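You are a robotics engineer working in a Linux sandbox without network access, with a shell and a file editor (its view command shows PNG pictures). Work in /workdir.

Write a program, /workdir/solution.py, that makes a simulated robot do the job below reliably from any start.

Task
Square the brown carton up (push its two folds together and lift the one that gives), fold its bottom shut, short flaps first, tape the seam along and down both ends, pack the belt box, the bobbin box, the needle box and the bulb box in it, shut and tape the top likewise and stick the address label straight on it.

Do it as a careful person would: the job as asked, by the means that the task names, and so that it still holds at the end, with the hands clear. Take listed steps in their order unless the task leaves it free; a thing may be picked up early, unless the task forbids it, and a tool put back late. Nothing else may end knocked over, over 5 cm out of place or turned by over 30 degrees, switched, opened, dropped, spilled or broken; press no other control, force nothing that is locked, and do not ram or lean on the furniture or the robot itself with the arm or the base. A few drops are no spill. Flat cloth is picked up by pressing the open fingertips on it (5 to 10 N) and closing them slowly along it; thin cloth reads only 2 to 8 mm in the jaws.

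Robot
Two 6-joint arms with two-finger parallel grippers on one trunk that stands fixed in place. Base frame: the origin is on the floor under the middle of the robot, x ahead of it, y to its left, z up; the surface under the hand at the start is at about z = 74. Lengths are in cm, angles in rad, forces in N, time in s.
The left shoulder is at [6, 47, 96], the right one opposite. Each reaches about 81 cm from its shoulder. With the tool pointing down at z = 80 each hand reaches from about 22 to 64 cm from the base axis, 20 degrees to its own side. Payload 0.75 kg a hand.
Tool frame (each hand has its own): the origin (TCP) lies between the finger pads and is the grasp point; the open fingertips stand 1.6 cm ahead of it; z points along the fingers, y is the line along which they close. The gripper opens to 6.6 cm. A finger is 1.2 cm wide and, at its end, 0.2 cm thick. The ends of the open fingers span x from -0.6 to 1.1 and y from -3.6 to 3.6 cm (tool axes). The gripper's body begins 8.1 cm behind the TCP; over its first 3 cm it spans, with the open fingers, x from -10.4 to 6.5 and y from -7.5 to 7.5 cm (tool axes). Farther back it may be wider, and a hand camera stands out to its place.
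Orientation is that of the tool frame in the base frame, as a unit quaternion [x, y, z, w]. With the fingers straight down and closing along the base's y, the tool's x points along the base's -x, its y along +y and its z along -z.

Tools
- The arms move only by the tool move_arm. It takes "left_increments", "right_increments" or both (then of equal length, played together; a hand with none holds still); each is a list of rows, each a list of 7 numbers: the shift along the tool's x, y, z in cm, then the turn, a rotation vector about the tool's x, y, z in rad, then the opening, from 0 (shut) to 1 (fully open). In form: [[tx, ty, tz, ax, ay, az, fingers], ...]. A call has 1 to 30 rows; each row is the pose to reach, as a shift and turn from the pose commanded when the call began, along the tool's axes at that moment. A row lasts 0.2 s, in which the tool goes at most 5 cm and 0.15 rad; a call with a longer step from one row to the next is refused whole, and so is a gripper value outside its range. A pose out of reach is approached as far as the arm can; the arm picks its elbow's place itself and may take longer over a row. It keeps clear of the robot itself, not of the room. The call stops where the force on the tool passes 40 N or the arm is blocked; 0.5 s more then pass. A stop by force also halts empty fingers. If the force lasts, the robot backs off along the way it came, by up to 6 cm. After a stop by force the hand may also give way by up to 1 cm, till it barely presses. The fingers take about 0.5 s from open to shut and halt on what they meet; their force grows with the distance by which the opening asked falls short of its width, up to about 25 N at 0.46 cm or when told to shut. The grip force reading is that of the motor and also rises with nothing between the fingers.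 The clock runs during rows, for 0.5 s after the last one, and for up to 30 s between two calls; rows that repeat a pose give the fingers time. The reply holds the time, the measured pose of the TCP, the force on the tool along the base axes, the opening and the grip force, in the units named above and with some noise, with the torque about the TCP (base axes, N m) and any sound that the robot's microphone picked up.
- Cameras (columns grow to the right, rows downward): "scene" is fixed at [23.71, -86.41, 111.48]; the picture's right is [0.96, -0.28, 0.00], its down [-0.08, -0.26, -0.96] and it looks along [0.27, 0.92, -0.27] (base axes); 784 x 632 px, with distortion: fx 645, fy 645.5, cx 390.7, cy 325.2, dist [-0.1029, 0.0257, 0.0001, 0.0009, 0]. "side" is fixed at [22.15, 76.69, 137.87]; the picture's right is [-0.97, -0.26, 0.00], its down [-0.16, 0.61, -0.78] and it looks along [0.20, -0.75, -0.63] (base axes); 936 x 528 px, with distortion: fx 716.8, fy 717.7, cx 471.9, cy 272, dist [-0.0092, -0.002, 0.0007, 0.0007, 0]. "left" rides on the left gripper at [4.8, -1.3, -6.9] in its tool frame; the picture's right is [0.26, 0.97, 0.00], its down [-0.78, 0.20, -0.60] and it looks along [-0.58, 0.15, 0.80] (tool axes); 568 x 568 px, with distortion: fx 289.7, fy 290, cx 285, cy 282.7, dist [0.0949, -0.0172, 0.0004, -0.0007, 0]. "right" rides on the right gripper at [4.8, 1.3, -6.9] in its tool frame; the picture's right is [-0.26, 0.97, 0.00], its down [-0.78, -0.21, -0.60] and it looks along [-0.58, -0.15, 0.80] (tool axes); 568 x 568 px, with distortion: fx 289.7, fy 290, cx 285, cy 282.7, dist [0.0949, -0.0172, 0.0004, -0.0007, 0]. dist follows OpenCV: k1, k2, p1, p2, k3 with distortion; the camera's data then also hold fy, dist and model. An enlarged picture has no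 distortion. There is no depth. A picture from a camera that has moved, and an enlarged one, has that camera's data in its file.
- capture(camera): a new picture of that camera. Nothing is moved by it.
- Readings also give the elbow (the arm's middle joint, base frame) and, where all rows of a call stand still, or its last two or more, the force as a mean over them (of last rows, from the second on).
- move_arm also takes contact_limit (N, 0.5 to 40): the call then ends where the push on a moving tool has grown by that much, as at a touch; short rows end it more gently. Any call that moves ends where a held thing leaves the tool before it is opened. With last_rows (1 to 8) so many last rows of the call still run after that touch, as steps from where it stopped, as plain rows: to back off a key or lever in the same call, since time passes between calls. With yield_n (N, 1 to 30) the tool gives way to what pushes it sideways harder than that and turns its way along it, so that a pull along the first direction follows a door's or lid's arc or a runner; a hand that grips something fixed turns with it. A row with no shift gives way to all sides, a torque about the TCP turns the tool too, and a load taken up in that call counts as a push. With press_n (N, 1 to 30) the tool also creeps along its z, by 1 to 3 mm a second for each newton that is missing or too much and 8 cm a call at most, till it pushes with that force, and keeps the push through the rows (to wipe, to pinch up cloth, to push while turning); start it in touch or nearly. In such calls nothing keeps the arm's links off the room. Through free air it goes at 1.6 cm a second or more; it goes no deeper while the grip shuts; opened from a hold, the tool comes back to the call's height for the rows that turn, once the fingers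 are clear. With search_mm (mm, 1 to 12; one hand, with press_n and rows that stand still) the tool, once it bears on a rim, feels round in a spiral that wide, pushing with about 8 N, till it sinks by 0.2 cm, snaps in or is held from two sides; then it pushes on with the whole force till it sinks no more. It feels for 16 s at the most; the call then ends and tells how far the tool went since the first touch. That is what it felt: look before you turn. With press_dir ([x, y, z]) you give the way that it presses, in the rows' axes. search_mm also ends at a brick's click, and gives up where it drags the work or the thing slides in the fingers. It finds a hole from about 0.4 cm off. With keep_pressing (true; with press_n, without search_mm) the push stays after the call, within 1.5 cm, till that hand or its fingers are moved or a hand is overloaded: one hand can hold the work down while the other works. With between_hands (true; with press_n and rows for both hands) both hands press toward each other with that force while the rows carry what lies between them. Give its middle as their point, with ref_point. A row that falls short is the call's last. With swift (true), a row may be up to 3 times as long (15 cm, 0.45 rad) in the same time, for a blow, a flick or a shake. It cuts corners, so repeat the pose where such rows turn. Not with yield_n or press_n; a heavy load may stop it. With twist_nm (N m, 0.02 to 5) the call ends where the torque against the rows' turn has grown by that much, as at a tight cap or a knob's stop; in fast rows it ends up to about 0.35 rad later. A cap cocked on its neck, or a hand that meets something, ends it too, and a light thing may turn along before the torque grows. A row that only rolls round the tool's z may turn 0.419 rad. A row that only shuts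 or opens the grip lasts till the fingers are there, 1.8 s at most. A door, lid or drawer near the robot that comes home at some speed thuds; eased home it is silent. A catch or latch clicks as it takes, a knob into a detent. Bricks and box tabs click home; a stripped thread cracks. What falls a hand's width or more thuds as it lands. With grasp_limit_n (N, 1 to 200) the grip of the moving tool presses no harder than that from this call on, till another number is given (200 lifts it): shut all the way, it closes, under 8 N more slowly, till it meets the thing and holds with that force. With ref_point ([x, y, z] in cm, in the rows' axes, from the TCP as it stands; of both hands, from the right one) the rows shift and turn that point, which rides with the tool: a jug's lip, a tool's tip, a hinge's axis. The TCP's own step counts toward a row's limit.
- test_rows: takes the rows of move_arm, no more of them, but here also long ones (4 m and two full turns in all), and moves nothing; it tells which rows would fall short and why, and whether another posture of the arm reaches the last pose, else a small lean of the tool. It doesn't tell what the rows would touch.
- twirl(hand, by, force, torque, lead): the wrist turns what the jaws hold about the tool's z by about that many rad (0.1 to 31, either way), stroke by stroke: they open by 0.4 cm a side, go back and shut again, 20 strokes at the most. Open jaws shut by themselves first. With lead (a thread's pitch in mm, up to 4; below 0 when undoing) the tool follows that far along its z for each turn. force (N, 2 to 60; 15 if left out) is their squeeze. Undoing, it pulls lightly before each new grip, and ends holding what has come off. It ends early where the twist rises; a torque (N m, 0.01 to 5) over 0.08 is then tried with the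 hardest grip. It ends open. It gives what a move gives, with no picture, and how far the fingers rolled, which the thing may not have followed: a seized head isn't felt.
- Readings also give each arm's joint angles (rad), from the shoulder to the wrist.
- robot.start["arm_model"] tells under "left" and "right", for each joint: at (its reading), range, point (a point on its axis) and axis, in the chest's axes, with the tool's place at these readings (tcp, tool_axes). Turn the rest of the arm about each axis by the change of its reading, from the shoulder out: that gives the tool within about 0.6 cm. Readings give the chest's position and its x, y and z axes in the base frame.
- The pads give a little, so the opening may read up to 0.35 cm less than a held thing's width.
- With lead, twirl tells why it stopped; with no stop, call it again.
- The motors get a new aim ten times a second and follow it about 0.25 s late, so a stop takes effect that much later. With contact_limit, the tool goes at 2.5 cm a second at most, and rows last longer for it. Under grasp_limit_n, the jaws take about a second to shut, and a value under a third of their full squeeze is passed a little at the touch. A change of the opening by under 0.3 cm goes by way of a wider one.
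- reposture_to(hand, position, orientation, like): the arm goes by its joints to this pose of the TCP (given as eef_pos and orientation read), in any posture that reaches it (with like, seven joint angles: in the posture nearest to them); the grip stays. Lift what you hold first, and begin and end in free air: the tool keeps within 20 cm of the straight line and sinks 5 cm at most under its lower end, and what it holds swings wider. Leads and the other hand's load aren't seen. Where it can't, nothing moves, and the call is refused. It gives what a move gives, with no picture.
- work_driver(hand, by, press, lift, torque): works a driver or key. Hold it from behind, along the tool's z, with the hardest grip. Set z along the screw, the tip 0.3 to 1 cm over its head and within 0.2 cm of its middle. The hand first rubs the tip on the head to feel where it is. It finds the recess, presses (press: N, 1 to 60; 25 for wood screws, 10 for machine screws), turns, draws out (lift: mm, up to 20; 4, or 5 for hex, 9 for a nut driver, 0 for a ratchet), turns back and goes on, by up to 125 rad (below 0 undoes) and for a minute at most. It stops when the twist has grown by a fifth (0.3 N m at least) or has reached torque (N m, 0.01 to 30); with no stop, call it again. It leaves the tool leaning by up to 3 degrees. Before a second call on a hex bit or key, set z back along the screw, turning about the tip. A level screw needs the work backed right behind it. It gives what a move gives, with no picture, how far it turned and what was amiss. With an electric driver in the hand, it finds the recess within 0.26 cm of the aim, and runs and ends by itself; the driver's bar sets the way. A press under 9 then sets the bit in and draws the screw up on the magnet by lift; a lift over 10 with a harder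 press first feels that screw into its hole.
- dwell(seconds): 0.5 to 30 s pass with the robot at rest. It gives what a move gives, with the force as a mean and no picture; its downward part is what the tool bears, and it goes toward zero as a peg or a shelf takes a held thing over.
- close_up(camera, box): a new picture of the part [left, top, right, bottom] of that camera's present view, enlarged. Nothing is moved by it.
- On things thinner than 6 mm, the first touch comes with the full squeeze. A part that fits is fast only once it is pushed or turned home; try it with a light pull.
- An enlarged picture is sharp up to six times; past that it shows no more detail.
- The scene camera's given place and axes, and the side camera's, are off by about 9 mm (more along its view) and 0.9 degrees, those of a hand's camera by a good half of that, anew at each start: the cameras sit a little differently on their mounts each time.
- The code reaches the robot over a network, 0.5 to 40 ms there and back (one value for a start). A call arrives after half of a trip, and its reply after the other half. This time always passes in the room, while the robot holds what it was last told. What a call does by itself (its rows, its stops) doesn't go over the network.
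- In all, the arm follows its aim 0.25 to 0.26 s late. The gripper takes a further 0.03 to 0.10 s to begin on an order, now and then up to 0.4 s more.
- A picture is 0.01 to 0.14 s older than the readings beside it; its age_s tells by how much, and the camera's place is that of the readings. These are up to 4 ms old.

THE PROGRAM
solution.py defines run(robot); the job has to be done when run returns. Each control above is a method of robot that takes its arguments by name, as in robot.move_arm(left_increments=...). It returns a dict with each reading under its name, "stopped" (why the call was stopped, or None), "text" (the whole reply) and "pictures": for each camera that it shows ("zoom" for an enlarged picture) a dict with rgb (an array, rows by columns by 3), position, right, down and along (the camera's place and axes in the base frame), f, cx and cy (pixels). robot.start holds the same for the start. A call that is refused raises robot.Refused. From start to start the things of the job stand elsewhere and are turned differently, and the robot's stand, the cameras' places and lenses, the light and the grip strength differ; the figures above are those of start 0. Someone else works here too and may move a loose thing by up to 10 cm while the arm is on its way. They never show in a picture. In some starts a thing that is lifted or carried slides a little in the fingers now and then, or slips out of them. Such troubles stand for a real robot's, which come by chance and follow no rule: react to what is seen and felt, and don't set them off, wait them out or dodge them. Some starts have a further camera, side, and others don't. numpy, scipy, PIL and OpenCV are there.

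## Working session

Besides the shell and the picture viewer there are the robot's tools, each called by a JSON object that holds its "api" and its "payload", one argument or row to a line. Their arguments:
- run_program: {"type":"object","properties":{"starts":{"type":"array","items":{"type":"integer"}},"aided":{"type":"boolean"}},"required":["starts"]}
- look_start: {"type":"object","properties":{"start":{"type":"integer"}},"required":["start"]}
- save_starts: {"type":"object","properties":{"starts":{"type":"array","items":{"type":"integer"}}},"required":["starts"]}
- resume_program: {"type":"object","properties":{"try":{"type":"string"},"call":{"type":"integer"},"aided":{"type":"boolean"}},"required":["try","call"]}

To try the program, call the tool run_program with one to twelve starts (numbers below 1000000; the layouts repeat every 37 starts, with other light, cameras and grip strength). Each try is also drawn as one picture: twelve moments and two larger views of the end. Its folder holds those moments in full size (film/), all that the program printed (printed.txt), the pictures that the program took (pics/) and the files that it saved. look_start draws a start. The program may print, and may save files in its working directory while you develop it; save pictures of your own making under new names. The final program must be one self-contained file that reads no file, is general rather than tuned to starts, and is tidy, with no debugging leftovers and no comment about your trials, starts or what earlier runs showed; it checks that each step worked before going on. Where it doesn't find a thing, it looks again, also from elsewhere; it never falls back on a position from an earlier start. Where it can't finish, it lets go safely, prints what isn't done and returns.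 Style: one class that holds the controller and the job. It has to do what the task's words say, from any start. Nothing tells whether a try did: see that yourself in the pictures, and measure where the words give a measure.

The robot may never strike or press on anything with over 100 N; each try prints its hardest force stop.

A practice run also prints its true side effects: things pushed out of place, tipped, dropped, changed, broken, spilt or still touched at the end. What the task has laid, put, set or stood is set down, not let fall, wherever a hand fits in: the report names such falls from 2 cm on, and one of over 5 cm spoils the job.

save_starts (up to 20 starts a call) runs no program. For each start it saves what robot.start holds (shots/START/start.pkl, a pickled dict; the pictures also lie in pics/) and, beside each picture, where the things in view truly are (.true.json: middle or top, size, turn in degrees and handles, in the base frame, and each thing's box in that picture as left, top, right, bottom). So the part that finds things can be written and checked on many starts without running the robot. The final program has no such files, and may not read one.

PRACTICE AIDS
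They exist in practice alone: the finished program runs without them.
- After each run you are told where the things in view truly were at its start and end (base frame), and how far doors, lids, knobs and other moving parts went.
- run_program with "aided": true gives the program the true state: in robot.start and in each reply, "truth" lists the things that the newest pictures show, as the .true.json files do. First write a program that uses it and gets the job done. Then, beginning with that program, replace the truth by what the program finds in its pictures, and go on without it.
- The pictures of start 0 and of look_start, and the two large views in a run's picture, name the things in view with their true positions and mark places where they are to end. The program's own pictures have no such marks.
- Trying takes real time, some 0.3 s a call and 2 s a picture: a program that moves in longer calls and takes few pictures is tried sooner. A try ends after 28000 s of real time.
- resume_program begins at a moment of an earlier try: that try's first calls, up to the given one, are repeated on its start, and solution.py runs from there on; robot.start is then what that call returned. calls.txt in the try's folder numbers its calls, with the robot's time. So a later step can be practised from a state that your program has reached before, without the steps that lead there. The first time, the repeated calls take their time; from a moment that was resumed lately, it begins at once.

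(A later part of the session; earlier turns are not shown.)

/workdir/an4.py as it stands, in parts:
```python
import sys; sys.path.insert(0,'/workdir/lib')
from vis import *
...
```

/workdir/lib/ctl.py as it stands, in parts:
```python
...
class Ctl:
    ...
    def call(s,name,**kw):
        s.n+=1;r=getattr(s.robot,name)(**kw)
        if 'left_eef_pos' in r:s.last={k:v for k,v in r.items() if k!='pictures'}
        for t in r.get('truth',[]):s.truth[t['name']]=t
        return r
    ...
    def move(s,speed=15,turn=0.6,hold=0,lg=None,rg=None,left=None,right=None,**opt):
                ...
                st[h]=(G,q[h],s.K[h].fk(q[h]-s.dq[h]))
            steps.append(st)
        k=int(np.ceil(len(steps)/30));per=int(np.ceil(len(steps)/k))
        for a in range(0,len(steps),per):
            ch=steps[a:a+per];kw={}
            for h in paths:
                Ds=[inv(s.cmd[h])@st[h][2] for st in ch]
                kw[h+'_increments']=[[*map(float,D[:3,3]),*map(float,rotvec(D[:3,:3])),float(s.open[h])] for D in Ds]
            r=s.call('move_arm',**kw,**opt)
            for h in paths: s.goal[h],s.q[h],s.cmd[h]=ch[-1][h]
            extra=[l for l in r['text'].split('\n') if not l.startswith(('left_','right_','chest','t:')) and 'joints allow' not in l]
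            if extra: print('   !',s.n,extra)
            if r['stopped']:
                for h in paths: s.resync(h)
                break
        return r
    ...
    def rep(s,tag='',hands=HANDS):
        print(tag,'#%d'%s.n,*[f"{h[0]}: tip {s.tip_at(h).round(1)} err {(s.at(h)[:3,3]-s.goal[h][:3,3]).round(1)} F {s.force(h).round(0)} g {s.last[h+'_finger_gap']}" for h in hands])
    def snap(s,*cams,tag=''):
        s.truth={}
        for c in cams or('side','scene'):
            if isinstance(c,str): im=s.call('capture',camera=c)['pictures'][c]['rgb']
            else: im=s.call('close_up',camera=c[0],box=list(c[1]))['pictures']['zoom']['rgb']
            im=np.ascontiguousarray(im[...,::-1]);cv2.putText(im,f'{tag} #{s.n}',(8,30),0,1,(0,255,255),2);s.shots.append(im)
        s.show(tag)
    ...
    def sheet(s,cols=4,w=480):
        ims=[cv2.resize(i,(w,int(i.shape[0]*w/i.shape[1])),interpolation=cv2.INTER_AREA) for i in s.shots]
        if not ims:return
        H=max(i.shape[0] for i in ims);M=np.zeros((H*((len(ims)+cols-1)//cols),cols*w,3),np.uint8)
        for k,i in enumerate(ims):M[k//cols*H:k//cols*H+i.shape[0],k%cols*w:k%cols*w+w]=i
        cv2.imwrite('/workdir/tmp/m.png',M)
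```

{"api": "run_program", "payload": {
  "starts": [0]
}}

```text
start 0: the program ran to its end; ended at 7 s after 17 calls; force stops 0; side effects: none; picture: runs/013_start0/film.png
truly, at the start (base frame, cm): brown carton middle [46.5, 1.4, 74.2], turned -87.0 degrees; belt box middle [52.2, 27.6, 75.9], turned -84.0 degrees; brown carton inside top [42.0, 1.1, 81.8], turned -87.0 degrees; bobbin box middle [43.8, 26.5, 75.8], turned -89.0 degrees; needle box middle [33.5, 30.6, 75.6], turned 2.0 degrees; bulb box middle [34.1, 22.1, 76.1], turned 7.0 degrees; address label middle [67.2, -27.2, 81.5], turned -101.0 degrees; brown carton back bottom flap middle [38.5, -14.1, 75.1], turned to 0.0 degrees (shut 90.0, open 0.0); brown carton right bottom flap middle [39.0, -17.6, 74.4], turned to -0.0 degrees (shut 90.0, open 0.0); brown carton back wall middle [47.3, -13.6, 75.1], turned to 178.0 degrees (shut 90.0, open 0.0); brown carton front bottom flap middle [37.6, 0.9, 74.2], turned to 0.0 degrees (shut 90.0, open 0.0); brown carton right wall middle [47.5, -17.1, 74.4], turned to 2.0 degrees (shut 90.0, open 0.0); brown carton left bottom flap middle [37.8, 4.4, 74.8], turned to 0.0 degrees (shut 90.0, open 0.0); order tray middle [42.3, 26.9, 74.6], turned -86.0 degrees; brown carton left wall middle [46.3, 4.9, 74.8], turned to 2.0 degrees (shut 90.0, open 0.0); brown carton back top flap middle [56.2, -13.1, 75.1], turned to 0.0 degrees (shut 90.0, open 0.0)
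truly, at the end (base frame, cm): brown carton middle [46.5, 1.4, 74.2], turned -87.0 degrees; belt box middle [52.2, 27.6, 75.9], turned -84.0 degrees; brown carton inside top [42.0, 1.1, 81.8], turned -87.0 degrees; bobbin box middle [43.8, 26.5, 75.8], turned -89.0 degrees; needle box middle [33.5, 30.6, 75.6], turned 2.0 degrees; bulb box middle [34.1, 22.1, 76.1], turned 7.0 degrees; address label middle [67.2, -27.2, 81.5], turned -101.0 degrees; brown carton right bottom flap middle [39.0, -17.6, 74.4], turned to -0.0 degrees (shut 90.0, open 0.0); brown carton back bottom flap middle [38.5, -14.1, 75.1], turned to 0.0 degrees (shut 90.0, open 0.0); order tray middle [42.3, 26.9, 74.6], turned -86.0 degrees; red tape gun middle [42.5, -38.8, 76.9], turned -12.0 degrees; brown carton right wall middle [47.5, -17.1, 74.4], turned to 2.0 degrees (shut 90.0, open 0.0); brown carton left bottom flap middle [37.8, 4.4, 74.8], turned to 0.0 degrees (shut 90.0, open 0.0); brown carton back wall middle [47.3, -13.6, 75.1], turned to 178.0 degrees (shut 90.0, open 0.0); brown carton front bottom flap middle [37.6, 0.9, 74.2], turned to 0.0 degrees (shut 90.0, open 0.0); brown carton left wall middle [46.3, 4.9, 74.8], turned to 2.0 degrees (shut 90.0, open 0.0)
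truly, parts that move: brown carton back bottom flap turns from 90 (shut) to 0 (open) degrees: 0 at the start, 0 to 0 on the way, 0 at the end; brown carton right bottom flap turns from 90 (shut) to 0 (open) degrees: -0 at the start, -0 to -0 on the way, -0 at the end; brown carton back wall turns from 90 (shut) to 0 (open) degrees: 178 at the start, 178 to 178 on the way, 178 at the end; brown carton front bottom flap turns from 90 (shut) to 0 (open) degrees: 0 at the start, 0 to 0 on the way, 0 at the end; brown carton right wall turns from 90 (shut) to 0 (open) degrees: 2 at the start, 2 to 2 on the way, 2 at the end; brown carton left bottom flap turns from 90 (shut) to 0 (open) degrees: 0 at the start, 0 to 0 on the way, 0 at the end; brown carton left wall turns from 90 (shut) to 0 (open) degrees: 2 at the start, 2 to 2 on the way, 2 at the end; brown carton back top flap turns from 90 (shut) to 0 (open) degrees: 0 at the start, 0 to 0 on the way, 0 at the end
```

View /workdir/tmp/m.png

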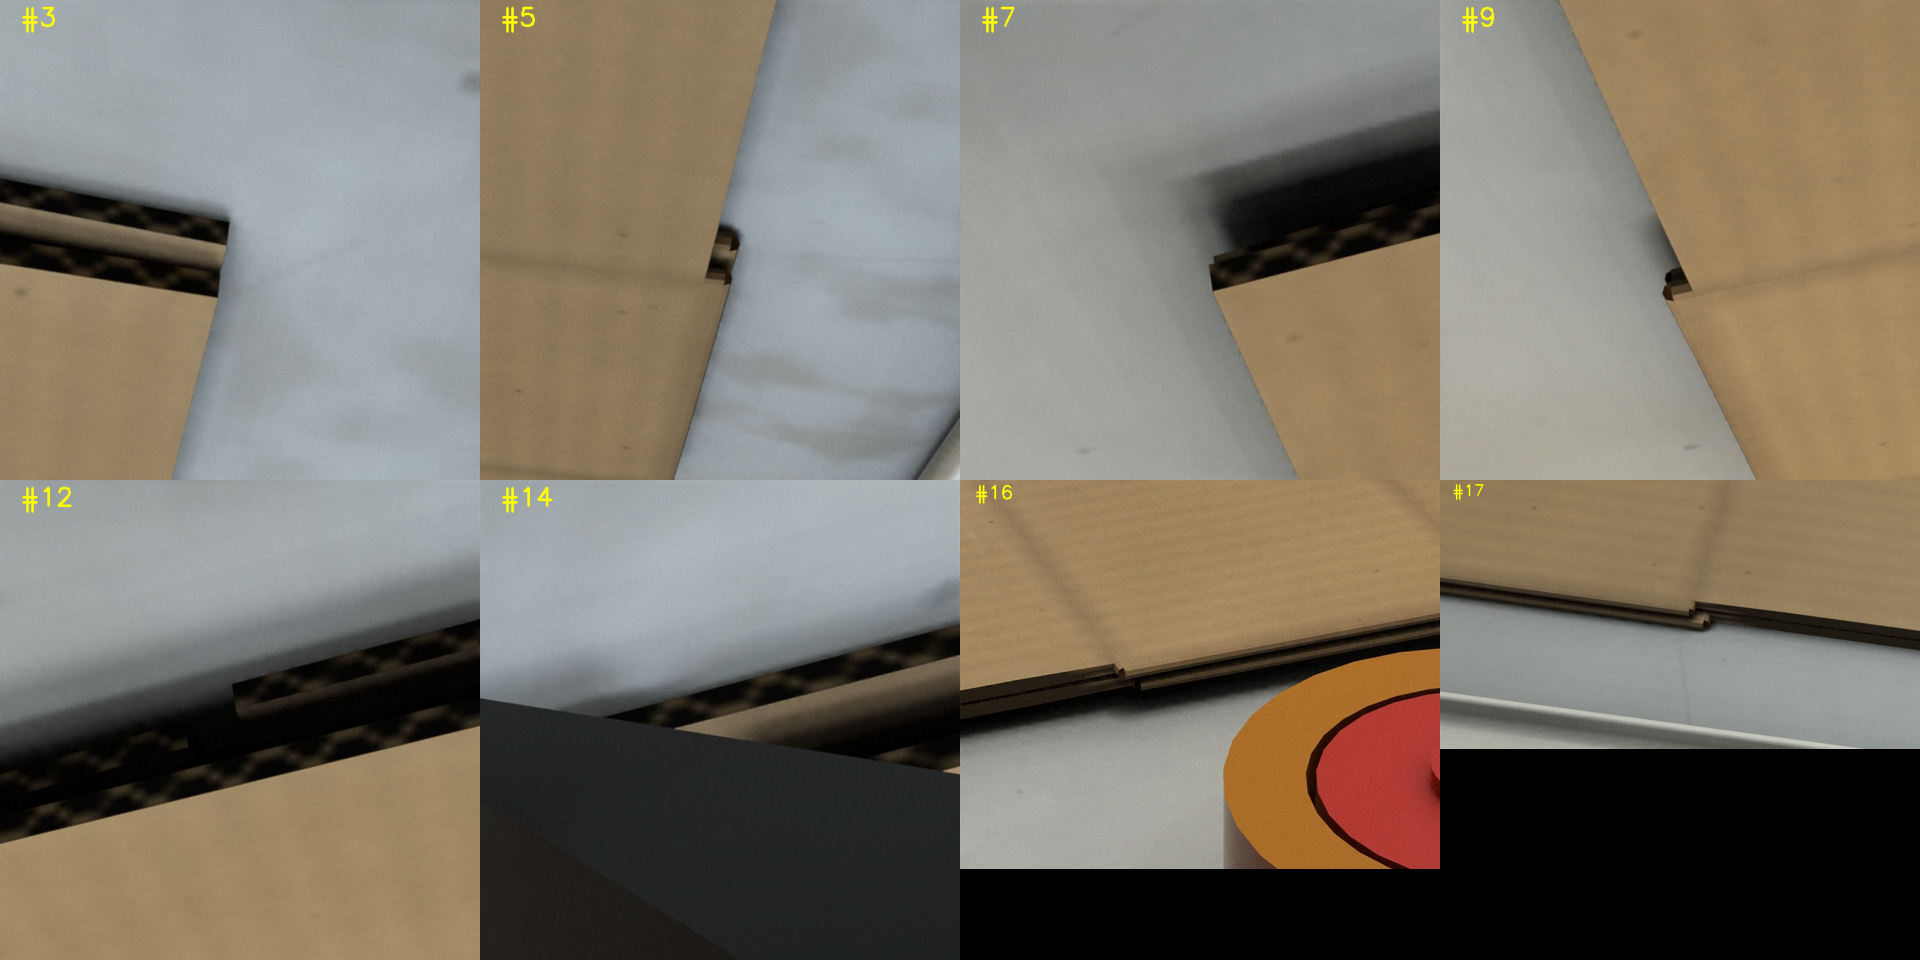

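```bash
cd /workdir
cat > solution.py <<'E'
import sys; sys.path.insert(0,'/workdir/lib')
from ctl import *
SC=('scene',(260,300,580,540));SD=('side',(340,240,520,340))
def run(robot):
    c=Ctl(robot,'/workdir/runs/012_start0/lift.pkl')
    try: job(c)
    finally: c.sheet(4,400)
def job(c):
    for f in (15,22,30,30):
        rows=[[0,0,0,0,0,0,.7]]*12
        r=c.call('move_arm',left_increments=rows,right_increments=rows,between_hands=True,press_n=f)
        print([l for l in r['text'].split('\n') if not l.startswith(('left_','right_','chest'))])
        c.rep('press %d'%f);c.snap(SC)
E
```

```text
(no output)
```

{"api": "resume_program", "payload": {
  "try": "012_start0",
  "call": 5,
  "aided": true
}}

```text
start 0: the program ran to its end; ended at 19 s after 8 calls; force stops 3, the hardest at 40 N; side effects: pk carton right is still touched; pk carton left is still touched; pk carton back is still touched; picture: runs/014_start0/film.png
truly, at the start (base frame, cm): brown carton middle [46.5, 1.4, 74.2], turned -87.0 degrees; belt box middle [52.2, 27.6, 75.9], turned -84.0 degrees; brown carton inside top [42.0, 1.1, 81.8], turned -87.0 degrees; bobbin box middle [43.8, 26.5, 75.8], turned -89.0 degrees; needle box middle [33.5, 30.6, 75.6], turned 2.0 degrees; bulb box middle [34.1, 22.1, 76.1], turned 7.0 degrees; address label middle [67.2, -27.2, 81.5], turned -101.0 degrees; brown carton back bottom flap middle [38.5, -14.1, 75.1], turned to 0.0 degrees (shut 90.0, open 0.0); brown carton right bottom flap middle [39.0, -17.6, 74.4], turned to -0.0 degrees (shut 90.0, open 0.0); brown carton back wall middle [47.3, -13.6, 75.1], turned to 178.0 degrees (shut 90.0, open 0.0); brown carton front bottom flap middle [37.6, 0.9, 74.2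], turned to 0.0 degrees (shut 90.0, open 0.0); brown carton right wall middle [47.5, -17.1, 74.4], turned to 2.0 degrees (shut 90.0, open 0.0); brown carton left bottom flap middle [37.8, 4.4, 74.8], turned to 0.0 degrees (shut 90.0, open 0.0); order tray middle [42.3, 26.9, 74.6], turned -86.0 degrees; brown carton left wall middle [46.3, 4.9, 74.8], turned to 2.0 degrees (shut 90.0, open 0.0); brown carton back top flap middle [56.2, -13.1, 75.1], turned to 0.0 degrees (shut 90.0, open 0.0)
truly, at the end (base frame, cm): brown carton middle [51.2, 0.7, 74.7], turned -88.0 degrees; belt box middle [52.2, 27.6, 75.9], turned -84.0 degrees; brown carton inside top [46.8, 0.9, 82.4], turned -88.0 degrees; bobbin box middle [43.8, 26.5, 75.8], turned -89.0 degrees; needle box middle [33.5, 30.6, 75.6], turned 2.0 degrees; bulb box middle [34.1, 22.1, 76.1], turned 7.0 degrees; address label middle [67.2, -27.2, 81.5], turned -101.0 degrees; brown carton left wall middle [51.1, 4.2, 75.2], turned to 2.1 degrees (shut 90.0, open 0.0); brown carton right wall middle [51.7, -17.8, 75.8], turned to 2.1 degrees (shut 90.0, open 0.0); brown carton left bottom flap middle [42.6, 4.0, 75.3], turned to 0.0 degrees (shut 90.0, open 0.0); brown carton right top flap middle [60.2, -17.5, 75.7], turned to -0.0 degrees (shut 90.0, open 0.0); brown carton left top flap middle [59.5, 4.5, 75.1], turned to 0.0 degrees (shut 90.0, open 0.0); brown carton back wall middle [51.6, -14.2, 76.3], turned to 177.9 degrees (shut 90.0, open 0.0); brown carton right bottom flap middle [43.2, -18.0, 75.9], turned to -0.0 degrees (shut 90.0, open 0.0); brown carton back top flap middle [60.5, -14.0, 76.2], turned to 0.0 degrees (shut 90.0, open 0.0); brown carton front bottom flap middle [42.3, 0.4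, 74.8], turned to -0.0 degrees (shut 90.0, open 0.0)
truly, parts that move: brown carton back bottom flap turns from 90 (shut) to 0 (open) degrees: 0 at the start, 0 to 0 on the way, 0 at the end; brown carton right bottom flap turns from 90 (shut) to 0 (open) degrees: -0 at the start, -0 to -0 on the way, -0 at the end; brown carton back wall turns from 90 (shut) to 0 (open) degrees: 178 at the start, 177.9 to 178 on the way, 177.9 at the end; brown carton front bottom flap turns from 90 (shut) to 0 (open) degrees: 0 at the start, 0 to 0 on the way, -0 at the end; brown carton right wall turns from 90 (shut) to 0 (open) degrees: 2 at the start, 2 to 2.1 on the way, 2.1 at the end; brown carton left bottom flap turns from 90 (shut) to 0 (open) degrees: 0 at the start, 0 to 0 on the way, 0 at the end; brown carton left wall turns from 90 (shut) to 0 (open) degrees: 2 at the start, 2 to 2.1 on the way, 2.1 at the end; brown carton back top flap turns from 90 (shut) to 0 (open) degrees: 0 at the start, 0 to 0 on the way, 0 at the end
['t: 12.8', "left joints allow a turn about the tool's z of: [1.92, -4.014]", "right joints allow a turn about the tool's z of: [4.538, -1.571]"]
press 15 #6 l: tip [46.4 12.8 74.6] err [1.2 1.2 0. ] F [-17.  23.  11.] g 4.45 r: tip [ 48.6 -24.9  77.7] err [ 1.4 -2.5 -0.8] F [ -3. -16.  -1.] g 4.6
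   T  carton[47.3, 1.6, 75.1]y-87.0t5 btf:0 bw:178 fbf:-0 lbf:0 ltf:0 lw:2 rbf:-0 rtf:-0 rw:2
['t: 14.1', "left joints allow a turn about the tool's z of: [1.92, -4.014]", "right joints allow a turn about the tool's z of: [4.538, -1.396]", 'stops so far: 1, the hardest at 40 N', 'stopped in row 4 (left hand): the force on the tool passed its limit at 40 N (the readings are from after the stop); the commanded pose is now the measured one']
press 22 #8 l: tip [46.6 12.8 74.6] err [1.3 1.2 0.1] F [-21.  27.  14.] g 4.67 r: tip [ 49.1 -25.1  77.9] err [ 1.8 -2.8 -0.6] F [ -5. -20.   2.] g 4.6
   T  carton[47.4, 1.6, 75.2]y-87.0t5 btf:0 bw:178 fbf:-0 lbf:0 ltf:0 lw:2 rbf:-0 rtf:-0 rw:2
['t: 16.4', "left joints allow a turn about the tool's z of: [2.094, -4.014]", "right joints allow a turn about the tool's z of: [4.363, -1.571]", 'stops so far: 2, the hardest at 40 N', 'stopped in row 9 (left hand): the force on the tool passed its limit at 40 N (the readings are from after the stop); the commanded pose is now the measured one']
press 30 #10 l: tip [48.5 12.6 74.7] err [3.2 0.9 0.1] F [-13.  16.   6.] g 4.83 r: tip [ 50.6 -25.7  76.9] err [ 3.3 -3.3 -1.5] F [ -6. -11.   3.] g 4.6
   T  carton[49.2, 1.1, 74.9]y-87.0t4 btf:0 bw:178 fbf:-0 lbf:0 ltf:0 lw:2 rbf:-0 rtf:-0 rw:2
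['t: 18.9', "left joints allow a turn about the tool's z of: [2.094, -3.84]", "right joints allow a turn about the tool's z of: [4.363, -1.745]", 'stops so far: 3, the hardest at 40 N', 'stopped in row 10 (left hand): the force on the tool passed its limit at 40 N (the readings are from after the stop); the commanded pose is now the measured one']
press 30 #12 l: tip [50.6 12.2 74.7] err [5.4 0.5 0.2] F [-13.  17.   6.] g 4.71 r: tip [ 52.1 -26.3  76.4] err [ 4.7 -3.9 -2.1] F [ -6. -11.   2.] g 4.6
   T  carton[51.2, 0.7, 74.7]y-88.0t3 btf:0 bw:177.9 fbf:-0 lbf:0 ltf:0 lw:2.1 rbf:-0 rtf:-0 rw:2.1
```

View /workdir/tmp/m.png

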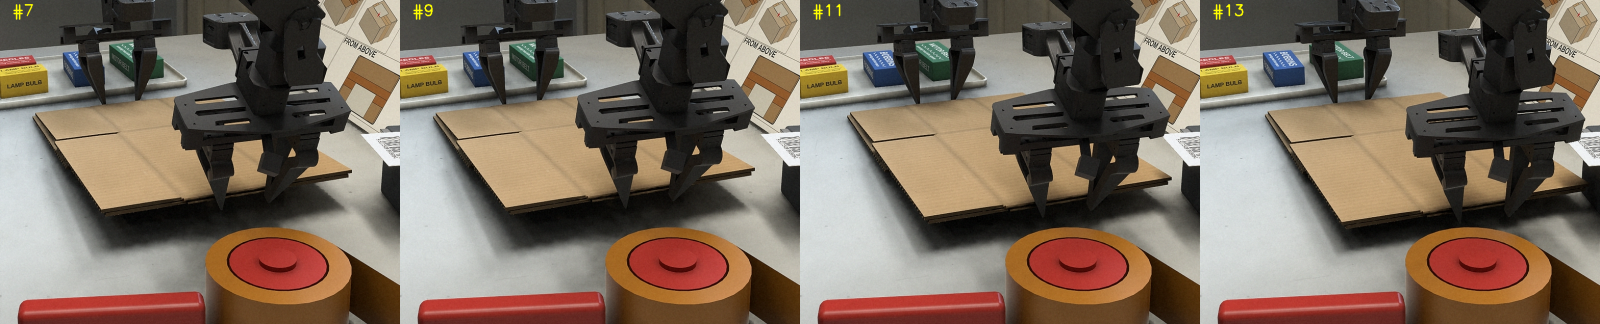

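```bash
cd /workdir; ls; cat lib/base.py; cat lib/ctl.py; cat lib/vis.py
```

```text
an1.py
an2.py
an3.py
an4.py
camerr.py
lib
mont.py
pics
runs
shots
solution.py
start0
summ.py
tmp
import numpy as np, pickle, os
from scipy.spatial.transform import Rotation as Ro
HANDS=('left','right')
def unit(v):
    v=np.asarray(v,float); return v/np.linalg.norm(v)
def rot(v): return Ro.from_rotvec(v).as_matrix()
def rotvec(R): return Ro.from_matrix(R).as_rotvec()
def pose(p,R=None):
    T=np.eye(4);T[:3,3]=p
    if R is not None:T[:3,:3]=R
    return T
def inv(T):
    return pose(-T[:3,:3].T@T[:3,3],T[:3,:3].T)
def axes(z,y):
    z=unit(z);y=np.asarray(y,float);y=unit(y-z*(y@z));return np.c_[np.cross(y,z),y,z]
def blend(A,B,s):
    return pose(A[:3,3]+(B[:3,3]-A[:3,3])*s,A[:3,:3]@rot(rotvec(A[:3,:3].T@B[:3,:3])*s))
def read_pose(r,h):
    return pose(r[h+'_eef_pos'],Ro.from_quat(r[h+'_orientation']).as_matrix())
J6=[0,1,3,4,5,6]
class Kin:
    def __init__(s,m,chest):
        s.at=np.array(m['at'])[J6];s.rng=np.array(m['range'])[J6]
        s.pt=np.array(m['point'])[J6]+chest;s.ax=np.array([unit(m['axis'][i]) for i in J6])
        s.T0=pose(np.array(m['tcp'])+chest,Ro.from_matrix(np.array(m['tool_axes']).T).as_matrix())
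    def fk(s,q,jac=False):
        T=np.eye(4);A=[];P=[]
        for i in range(6):
            A.append(T[:3,:3]@s.ax[i]);P.append(T[:3,:3]@s.pt[i]+T[:3,3])
            R=rot(s.ax[i]*(q[i]-s.at[i]));T=T@pose(s.pt[i]-R@s.pt[i],R)
        T=T@s.T0
        if not jac:return T
        A=np.array(A);P=np.array(P)
        return T,np.r_[np.cross(A,T[:3,3]-P).T,A.T],P
    def ik(s,G,q,it=40):
        q=np.array(q,float);W=np.array([1,1,1,20,20,20.])
        for _ in range(it):
            T,J,_p=s.fk(q,True)
            e=np.r_[G[:3,3]-T[:3,3],rotvec(G[:3,:3]@T[:3,:3].T)]*W
            if np.abs(e).max()<2e-3:break
            J=J*W[:,None];d=np.linalg.solve(J.T@J+0.3*np.eye(6),J.T@e)
            q=np.clip(q+d*min(1,0.4/np.abs(d).max()),s.rng[:,0],s.rng[:,1])
        return q,np.linalg.norm(e)
from base import *
from vis import *
import cv2
np.set_printoptions(precision=2,suppress=True,linewidth=200)
X,Y,Z=np.eye(3)
rad=np.radians
def tip(p,R): return pose(np.asarray(p,float)-1.6*R[:,2],R)
def shift(T,d): return pose(T[:3,3]+d,T[:3,:3])
class Ctl:
    def __init__(s,robot,state=None):
        s.robot=robot;s.last=robot.start;s.n=0;s.shots=[];s.truth={}
        if state:
            s.__dict__.update(pickle.load(open(state,'rb')));return
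        st=robot.start
        s.K={h:Kin(st['arm_model'][h],np.array(st['chest position'])) for h in HANDS}
        s.dq={'left':rad([-0.84,-0.66,0.18,1.59,0.91,-0.5]),'right':rad([-1.4,-0.12,-0.42,0.7,3.84,-3.76])}
        s.cmd={h:read_pose(st,h) for h in HANDS}
        s.q={h:s.joints(h) for h in HANDS}
        s.goal={h:s.at(h) for h in HANDS};s.open={h:1.0 for h in HANDS};s.mem={}
    def save(s,name):
        pickle.dump({k:getattr(s,k) for k in('K','dq','cmd','q','goal','open','n','last','mem')},open(name+'.pkl','wb'));print('saved',name,'at call',s.n)
    def call(s,name,**kw):
        s.n+=1;r=getattr(s.robot,name)(**kw)
        if 'left_eef_pos' in r:s.last={k:v for k,v in r.items() if k!='pictures'}
        for t in r.get('truth',[]):s.truth[t['name']]=t
        return r
    def joints(s,h): return np.array(s.last[h+'_joint angles'])[J6]+s.dq[h]
    def at(s,h): return s.K[h].fk(s.joints(h))
    def tip_at(s,h):
        T=s.at(h);return T[:3,3]+1.6*T[:3,2]
    def force(s,h): return np.array(s.last.get(h+'_mean force',s.last[h+'_contact_force']))
    def move(s,speed=15,turn=0.6,hold=0,lg=None,rg=None,left=None,right=None,**opt):
        paths={h:(list(p) if isinstance(p,list) else [p]) for h,p in(('left',left),('right',right)) if p is not None}
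        grips={'left':lg,'right':rg}
        for h in HANDS:
            if grips[h] is not None:
                s.open[h]=grips[h]
        n=max([len(p) for p in paths.values()]+[1])
        for h in HANDS:
            if grips[h] is not None and h not in paths: paths[h]=[s.goal[h]]
        for h in paths: paths[h]=[s.goal[h]]+paths[h]+[paths[h][-1]]*(n-len(paths[h]))
        cost=[max(max(np.linalg.norm(p[i+1][:3,3]-p[i][:3,3])/(speed*.2),np.linalg.norm(rotvec(p[i][:3,:3].T@p[i+1][:3,:3]))/(turn*.2)) for p in paths.values())+1e-6 for i in range(n)]
        cum=np.r_[0,np.cumsum(cost)];m=int(np.ceil(cum[-1]))
        ts=np.interp(np.arange(1,m+1)/m*cum[-1],cum,np.arange(n+1)).tolist()+[n]*hold
        steps=[]
        q=dict(s.q)
        for t in ts:
            i=min(int(t),n-1);st={}
            for h,p in paths.items():
                G=blend(p[i],p[i+1],t-i);q[h],e=s.K[h].ik(G,q[h])
                if e>0.3: print('IK miss',h,round(e,1),G[:3,3],q[h])
                st[h]=(G,q[h],s.K[h].fk(q[h]-s.dq[h]))
            steps.append(st)
        k=int(np.ceil(len(steps)/30));per=int(np.ceil(len(steps)/k))
        for a in range(0,len(steps),per):
            ch=steps[a:a+per];kw={}
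            for h in paths:
                Ds=[inv(s.cmd[h])@st[h][2] for st in ch]
                kw[h+'_increments']=[[*map(float,D[:3,3]),*map(float,rotvec(D[:3,:3])),float(s.open[h])] for D in Ds]
            r=s.call('move_arm',**kw,**opt)
            for h in paths: s.goal[h],s.q[h],s.cmd[h]=ch[-1][h]
            extra=[l for l in r['text'].split('\n') if not l.startswith(('left_','right_','chest','t:')) and 'joints allow' not in l]
            if extra: print('   !',s.n,extra)
            if r['stopped']:
                for h in paths: s.resync(h)
                break
        return r
    def resync(s,h):
        s.cmd[h]=read_pose(s.last,h);s.q[h]=s.joints(h);s.goal[h]=s.at(h)
    def rep(s,tag='',hands=HANDS):
        print(tag,'#%d'%s.n,*[f"{h[0]}: tip {s.tip_at(h).round(1)} err {(s.at(h)[:3,3]-s.goal[h][:3,3]).round(1)} F {s.force(h).round(0)} g {s.last[h+'_finger_gap']}" for h in hands])
    def snap(s,*cams,tag=''):
        s.truth={}
        for c in cams or('side','scene'):
            if isinstance(c,str): im=s.call('capture',camera=c)['pictures'][c]['rgb']
            else: im=s.call('close_up',camera=c[0],box=list(c[1]))['pictures']['zoom']['rgb']
            im=np.ascontiguousarray(im[...,::-1]);cv2.putText(im,f'{tag} #{s.n}',(8,30),0,1,(0,255,255),2);s.shots.append(im)
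        s.show(tag)
    def show(s,tag=''):
        o=[]
        for n,t in sorted(s.truth.items()):
            if 'now' in t:o.append(''.join(w[0] for w in n.split()[2:])+':%g'%t['now'])
            elif n in('brown carton','red tape gun'):o.append(f"{n[-6:]}{t['centre']}y{t['yaw']}t{t['tilt']}")
        if o:print('   T',tag,' '.join(o))
    def sheet(s,cols=4,w=480):
        ims=[cv2.resize(i,(w,int(i.shape[0]*w/i.shape[1])),interpolation=cv2.INTER_AREA) for i in s.shots]
        if not ims:return
        H=max(i.shape[0] for i in ims);M=np.zeros((H*((len(ims)+cols-1)//cols),cols*w,3),np.uint8)
        for k,i in enumerate(ims):M[k//cols*H:k//cols*H+i.shape[0],k%cols*w:k%cols*w+w]=i
        cv2.imwrite('/workdir/tmp/m.png',M)
import numpy as np, cv2
from base import *
def cam_pose(c): 
    return pose(c['position'],Ro.from_matrix(np.array([c['right'],c['down'],c['along']]).T).as_matrix())
def proj(c,P,T=None):
    if T is None:T=cam_pose(c)
    X=(np.atleast_2d(P)-T[:3,3])@T[:3,:3]
    x=X[:,0]/X[:,2];y=X[:,1]/X[:,2];k=c.get('dist',np.zeros(5));r2=x*x+y*y
    s=1+k[0]*r2+k[1]*r2*r2
    xd=x*s+2*k[2]*x*y+k[3]*(r2+2*x*x);yd=y*s+k[2]*(r2+2*y*y)+2*k[3]*x*y
    return np.c_[c['f']*xd+c['cx'],c.get('fy',c['f'])*yd+c['cy']]
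def norm_pts(c,uv):
    Km=np.array([[c['f'],0,c['cx']],[0,c.get('fy',c['f']),c['cy']],[0,0,1.]])
    return cv2.undistortPointsIter(np.asarray(uv,float).reshape(-1,1,2),Km,np.asarray(c.get('dist',np.zeros(5)),float),None,None,(3,30,1e-9)).reshape(-1,2)
def rays(c,uv,T=None):
    if T is None:T=cam_pose(c)
    n=norm_pts(c,uv);d=np.c_[n,np.ones(len(n))]@T[:3,:3].T
    return d/np.linalg.norm(d,axis=1)[:,None]
def on_plane(c,uv,z,T=None):
    if T is None:T=cam_pose(c)
    d=rays(c,uv,T);return T[:3,3]+d*((z-T[2,3])/d[:,2])[:,None]
def top_view(c,z,x0,x1,y0,y1,s,T=None):
    X,Y=np.meshgrid(np.arange(x1,x0,-1/s),np.arange(y1,y0,-1/s),indexing='ij')
    P=np.c_[X.ravel(),Y.ravel(),np.full(X.size,z)]
    u=proj(c,P,T).astype(np.float32).reshape(*X.shape,2)
    return cv2.remap(c['rgb'],u[...,0],u[...,1],cv2.INTER_LINEAR)
```

```bash
cd /workdir; cat solution.py; ls runs; ls runs/014_start0; cat shots/0/pics/*scene.true.json | head -c 6000
```

```text
import sys; sys.path.insert(0,'/workdir/lib')
from ctl import *
SC=('scene',(260,300,580,540));SD=('side',(340,240,520,340))
def run(robot):
    c=Ctl(robot,'/workdir/runs/012_start0/lift.pkl')
    try: job(c)
    finally: c.sheet(4,400)
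def job(c):
    for f in (15,22,30,30):
        rows=[[0,0,0,0,0,0,.7]]*12
        r=c.call('move_arm',left_increments=rows,right_increments=rows,between_hands=True,press_n=f)
        print([l for l in r['text'].split('\n') if not l.startswith(('left_','right_','chest'))])
        c.rep('press %d'%f);c.snap(SC)
003_start0
004_start0
005_start0
006_start0
007_start0
008_start0
009_start0
010_start0
011_start0
012_start0
013_start0
014_start0
calls.txt
film
film.png
pics
printed.txt
solution.py
{"time_s": 0.0, "things": [{"name": "brown carton", "centre": [46.5, 1.4, 74.2], "size": [22.0, 10.1, 0.4], "yaw": -87.0, "tilt": 0, "foot_top_z": [74.0, 74.3]}, {"name": "belt box", "centre": [52.2, 27.6, 75.9], "size": [11.0, 5.0, 3.0], "yaw": -84.0, "tilt": 0, "foot_top_z": [74.4, 77.4], "box": [347, 323, 392, 356]}, {"name": "brown carton inside", "top": [42.0, 1.1, 81.8], "size": [20.8, 13.8], "yaw": -87.0}, {"name": "bobbin box", "centre": [43.8, 26.5, 75.8], "size": [9.5, 4.5, 2.8], "yaw": -89.0, "tilt": 0, "foot_top_z": [74.4, 77.2], "box": [309, 330, 343, 361]}, {"name": "needle box", "centre": [33.5, 30.6, 75.6], "size": [7.0, 4.0, 2.4], "yaw": 2.0, "tilt": 0, "foot_top_z": [74.4, 76.8], "box": [248, 335, 288, 356]}, {"name": "bulb box", "centre": [34.1, 22.1, 76.1], "size": [6.8, 3.4, 3.4], "yaw": 7.0, "tilt": 0, "foot_top_z": [74.4, 77.8], "box": [254, 342, 298, 370]}, {"name": "address label", "centre": [67.2, -27.2, 81.5], "size": [7.6, 11.4, 0.0], "yaw": -101.0, "tilt": 0, "foot_top_z": [81.4, 81.6], "box": [550, 393, 669, 425]}, {"name": "brown carton back bottom flap", "centre": [38.5, -14.1, 75.1], "handles": [[35.7, -17.8, 75.1]], "moves": "turns", "axis": [0.06, -1.0, 0.0], "pivot": [42.3, -13.9, 75.1], "now": 0.0, "shut_open": [90.0, 0.0], "box": [298, 409, 402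, 492]}, {"name": "brown carton right bottom flap", "centre": [39.0, -17.6, 74.4], "handles": [[35.9, -15.4, 74.4]], "moves": "turns", "axis": [-0.06, 1.0, -0.03], "pivot": [42.9, -17.4, 74.4], "now": -0.0, "shut_open": [90.0, 0.0], "box": [340, 480, 406, 495]}, {"name": "brown carton back wall", "centre": [47.3, -13.6, 75.1], "moves": "turns", "axis": [-1.0, -0.06, 0.0], "pivot": [47.9, -24.6, 74.9], "now": 178.0, "shut_open": [90.0, 0.0], "box": [349, 398, 486, 481]}, {"name": "brown carton front bottom flap", "centre": [37.6, 0.9, 74.2], "handles": [[34.4, 4.2, 74.2]], "moves": "turns", "axis": [-0.06, 1.0, 0.0], "pivot": [41.4, 1.1, 74.2], "now": 0.0, "shut_open": [90.0, 0.0], "box": [279, 386, 311, 443]}, {"name": "brown carton right wall", "centre": [47.5, -17.1, 74.4], "moves": "turns", "axis": [-1.0, -0.06, 0.0], "pivot": [47.1, -9.6, 74.3], "now": 2.0, "shut_open": [90.0, 0.0], "box": [406, 467, 483, 484]}, {"name": "brown carton left bottom flap", "centre": [37.8, 4.4, 74.8], "handles": [[35.0, 1.8, 74.9]], "moves": "turns", "axis": [0.06, -1.0, 0.03], "pivot": [41.6, 4.6, 74.8], "now": 0.0, "shut_open": [90.0, 0.0], "box": [281, 378, 351, 416]}, {"name": "order tray", "centre": [42.3, 26.9, 74.6], "size": [20.0, 30.0, 1.2], "yaw": -86.0, "tilt": 0, "foot_top_z": [74.0, 75.2], "box": [231, 330, 410, 381]}, {"name": "brown carton left wall", "centre": [46.3, 4.9, 74.8], "moves": "turns", "axis": [-1.0, -0.06, 0.0], "pivot": [46.7, -2.6, 74.9], "now": 2.0, "shut_open": [90.0, 0.0], "box": [327, 371, 413, 408]}, {"name": "brown carton back top flap", "centre": [56.2, -13.1, 75.1], "handles": [[59.2, -12.9, 75.1]], "moves": "turns", "axis": [-0.06, 1.0, 0.0], "pivot": [52.4, -13.3, 75.1], "now": 0.0, "shut_open": [90.0, 0.0], "box": [417, 393, 539, 465]}]}
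```

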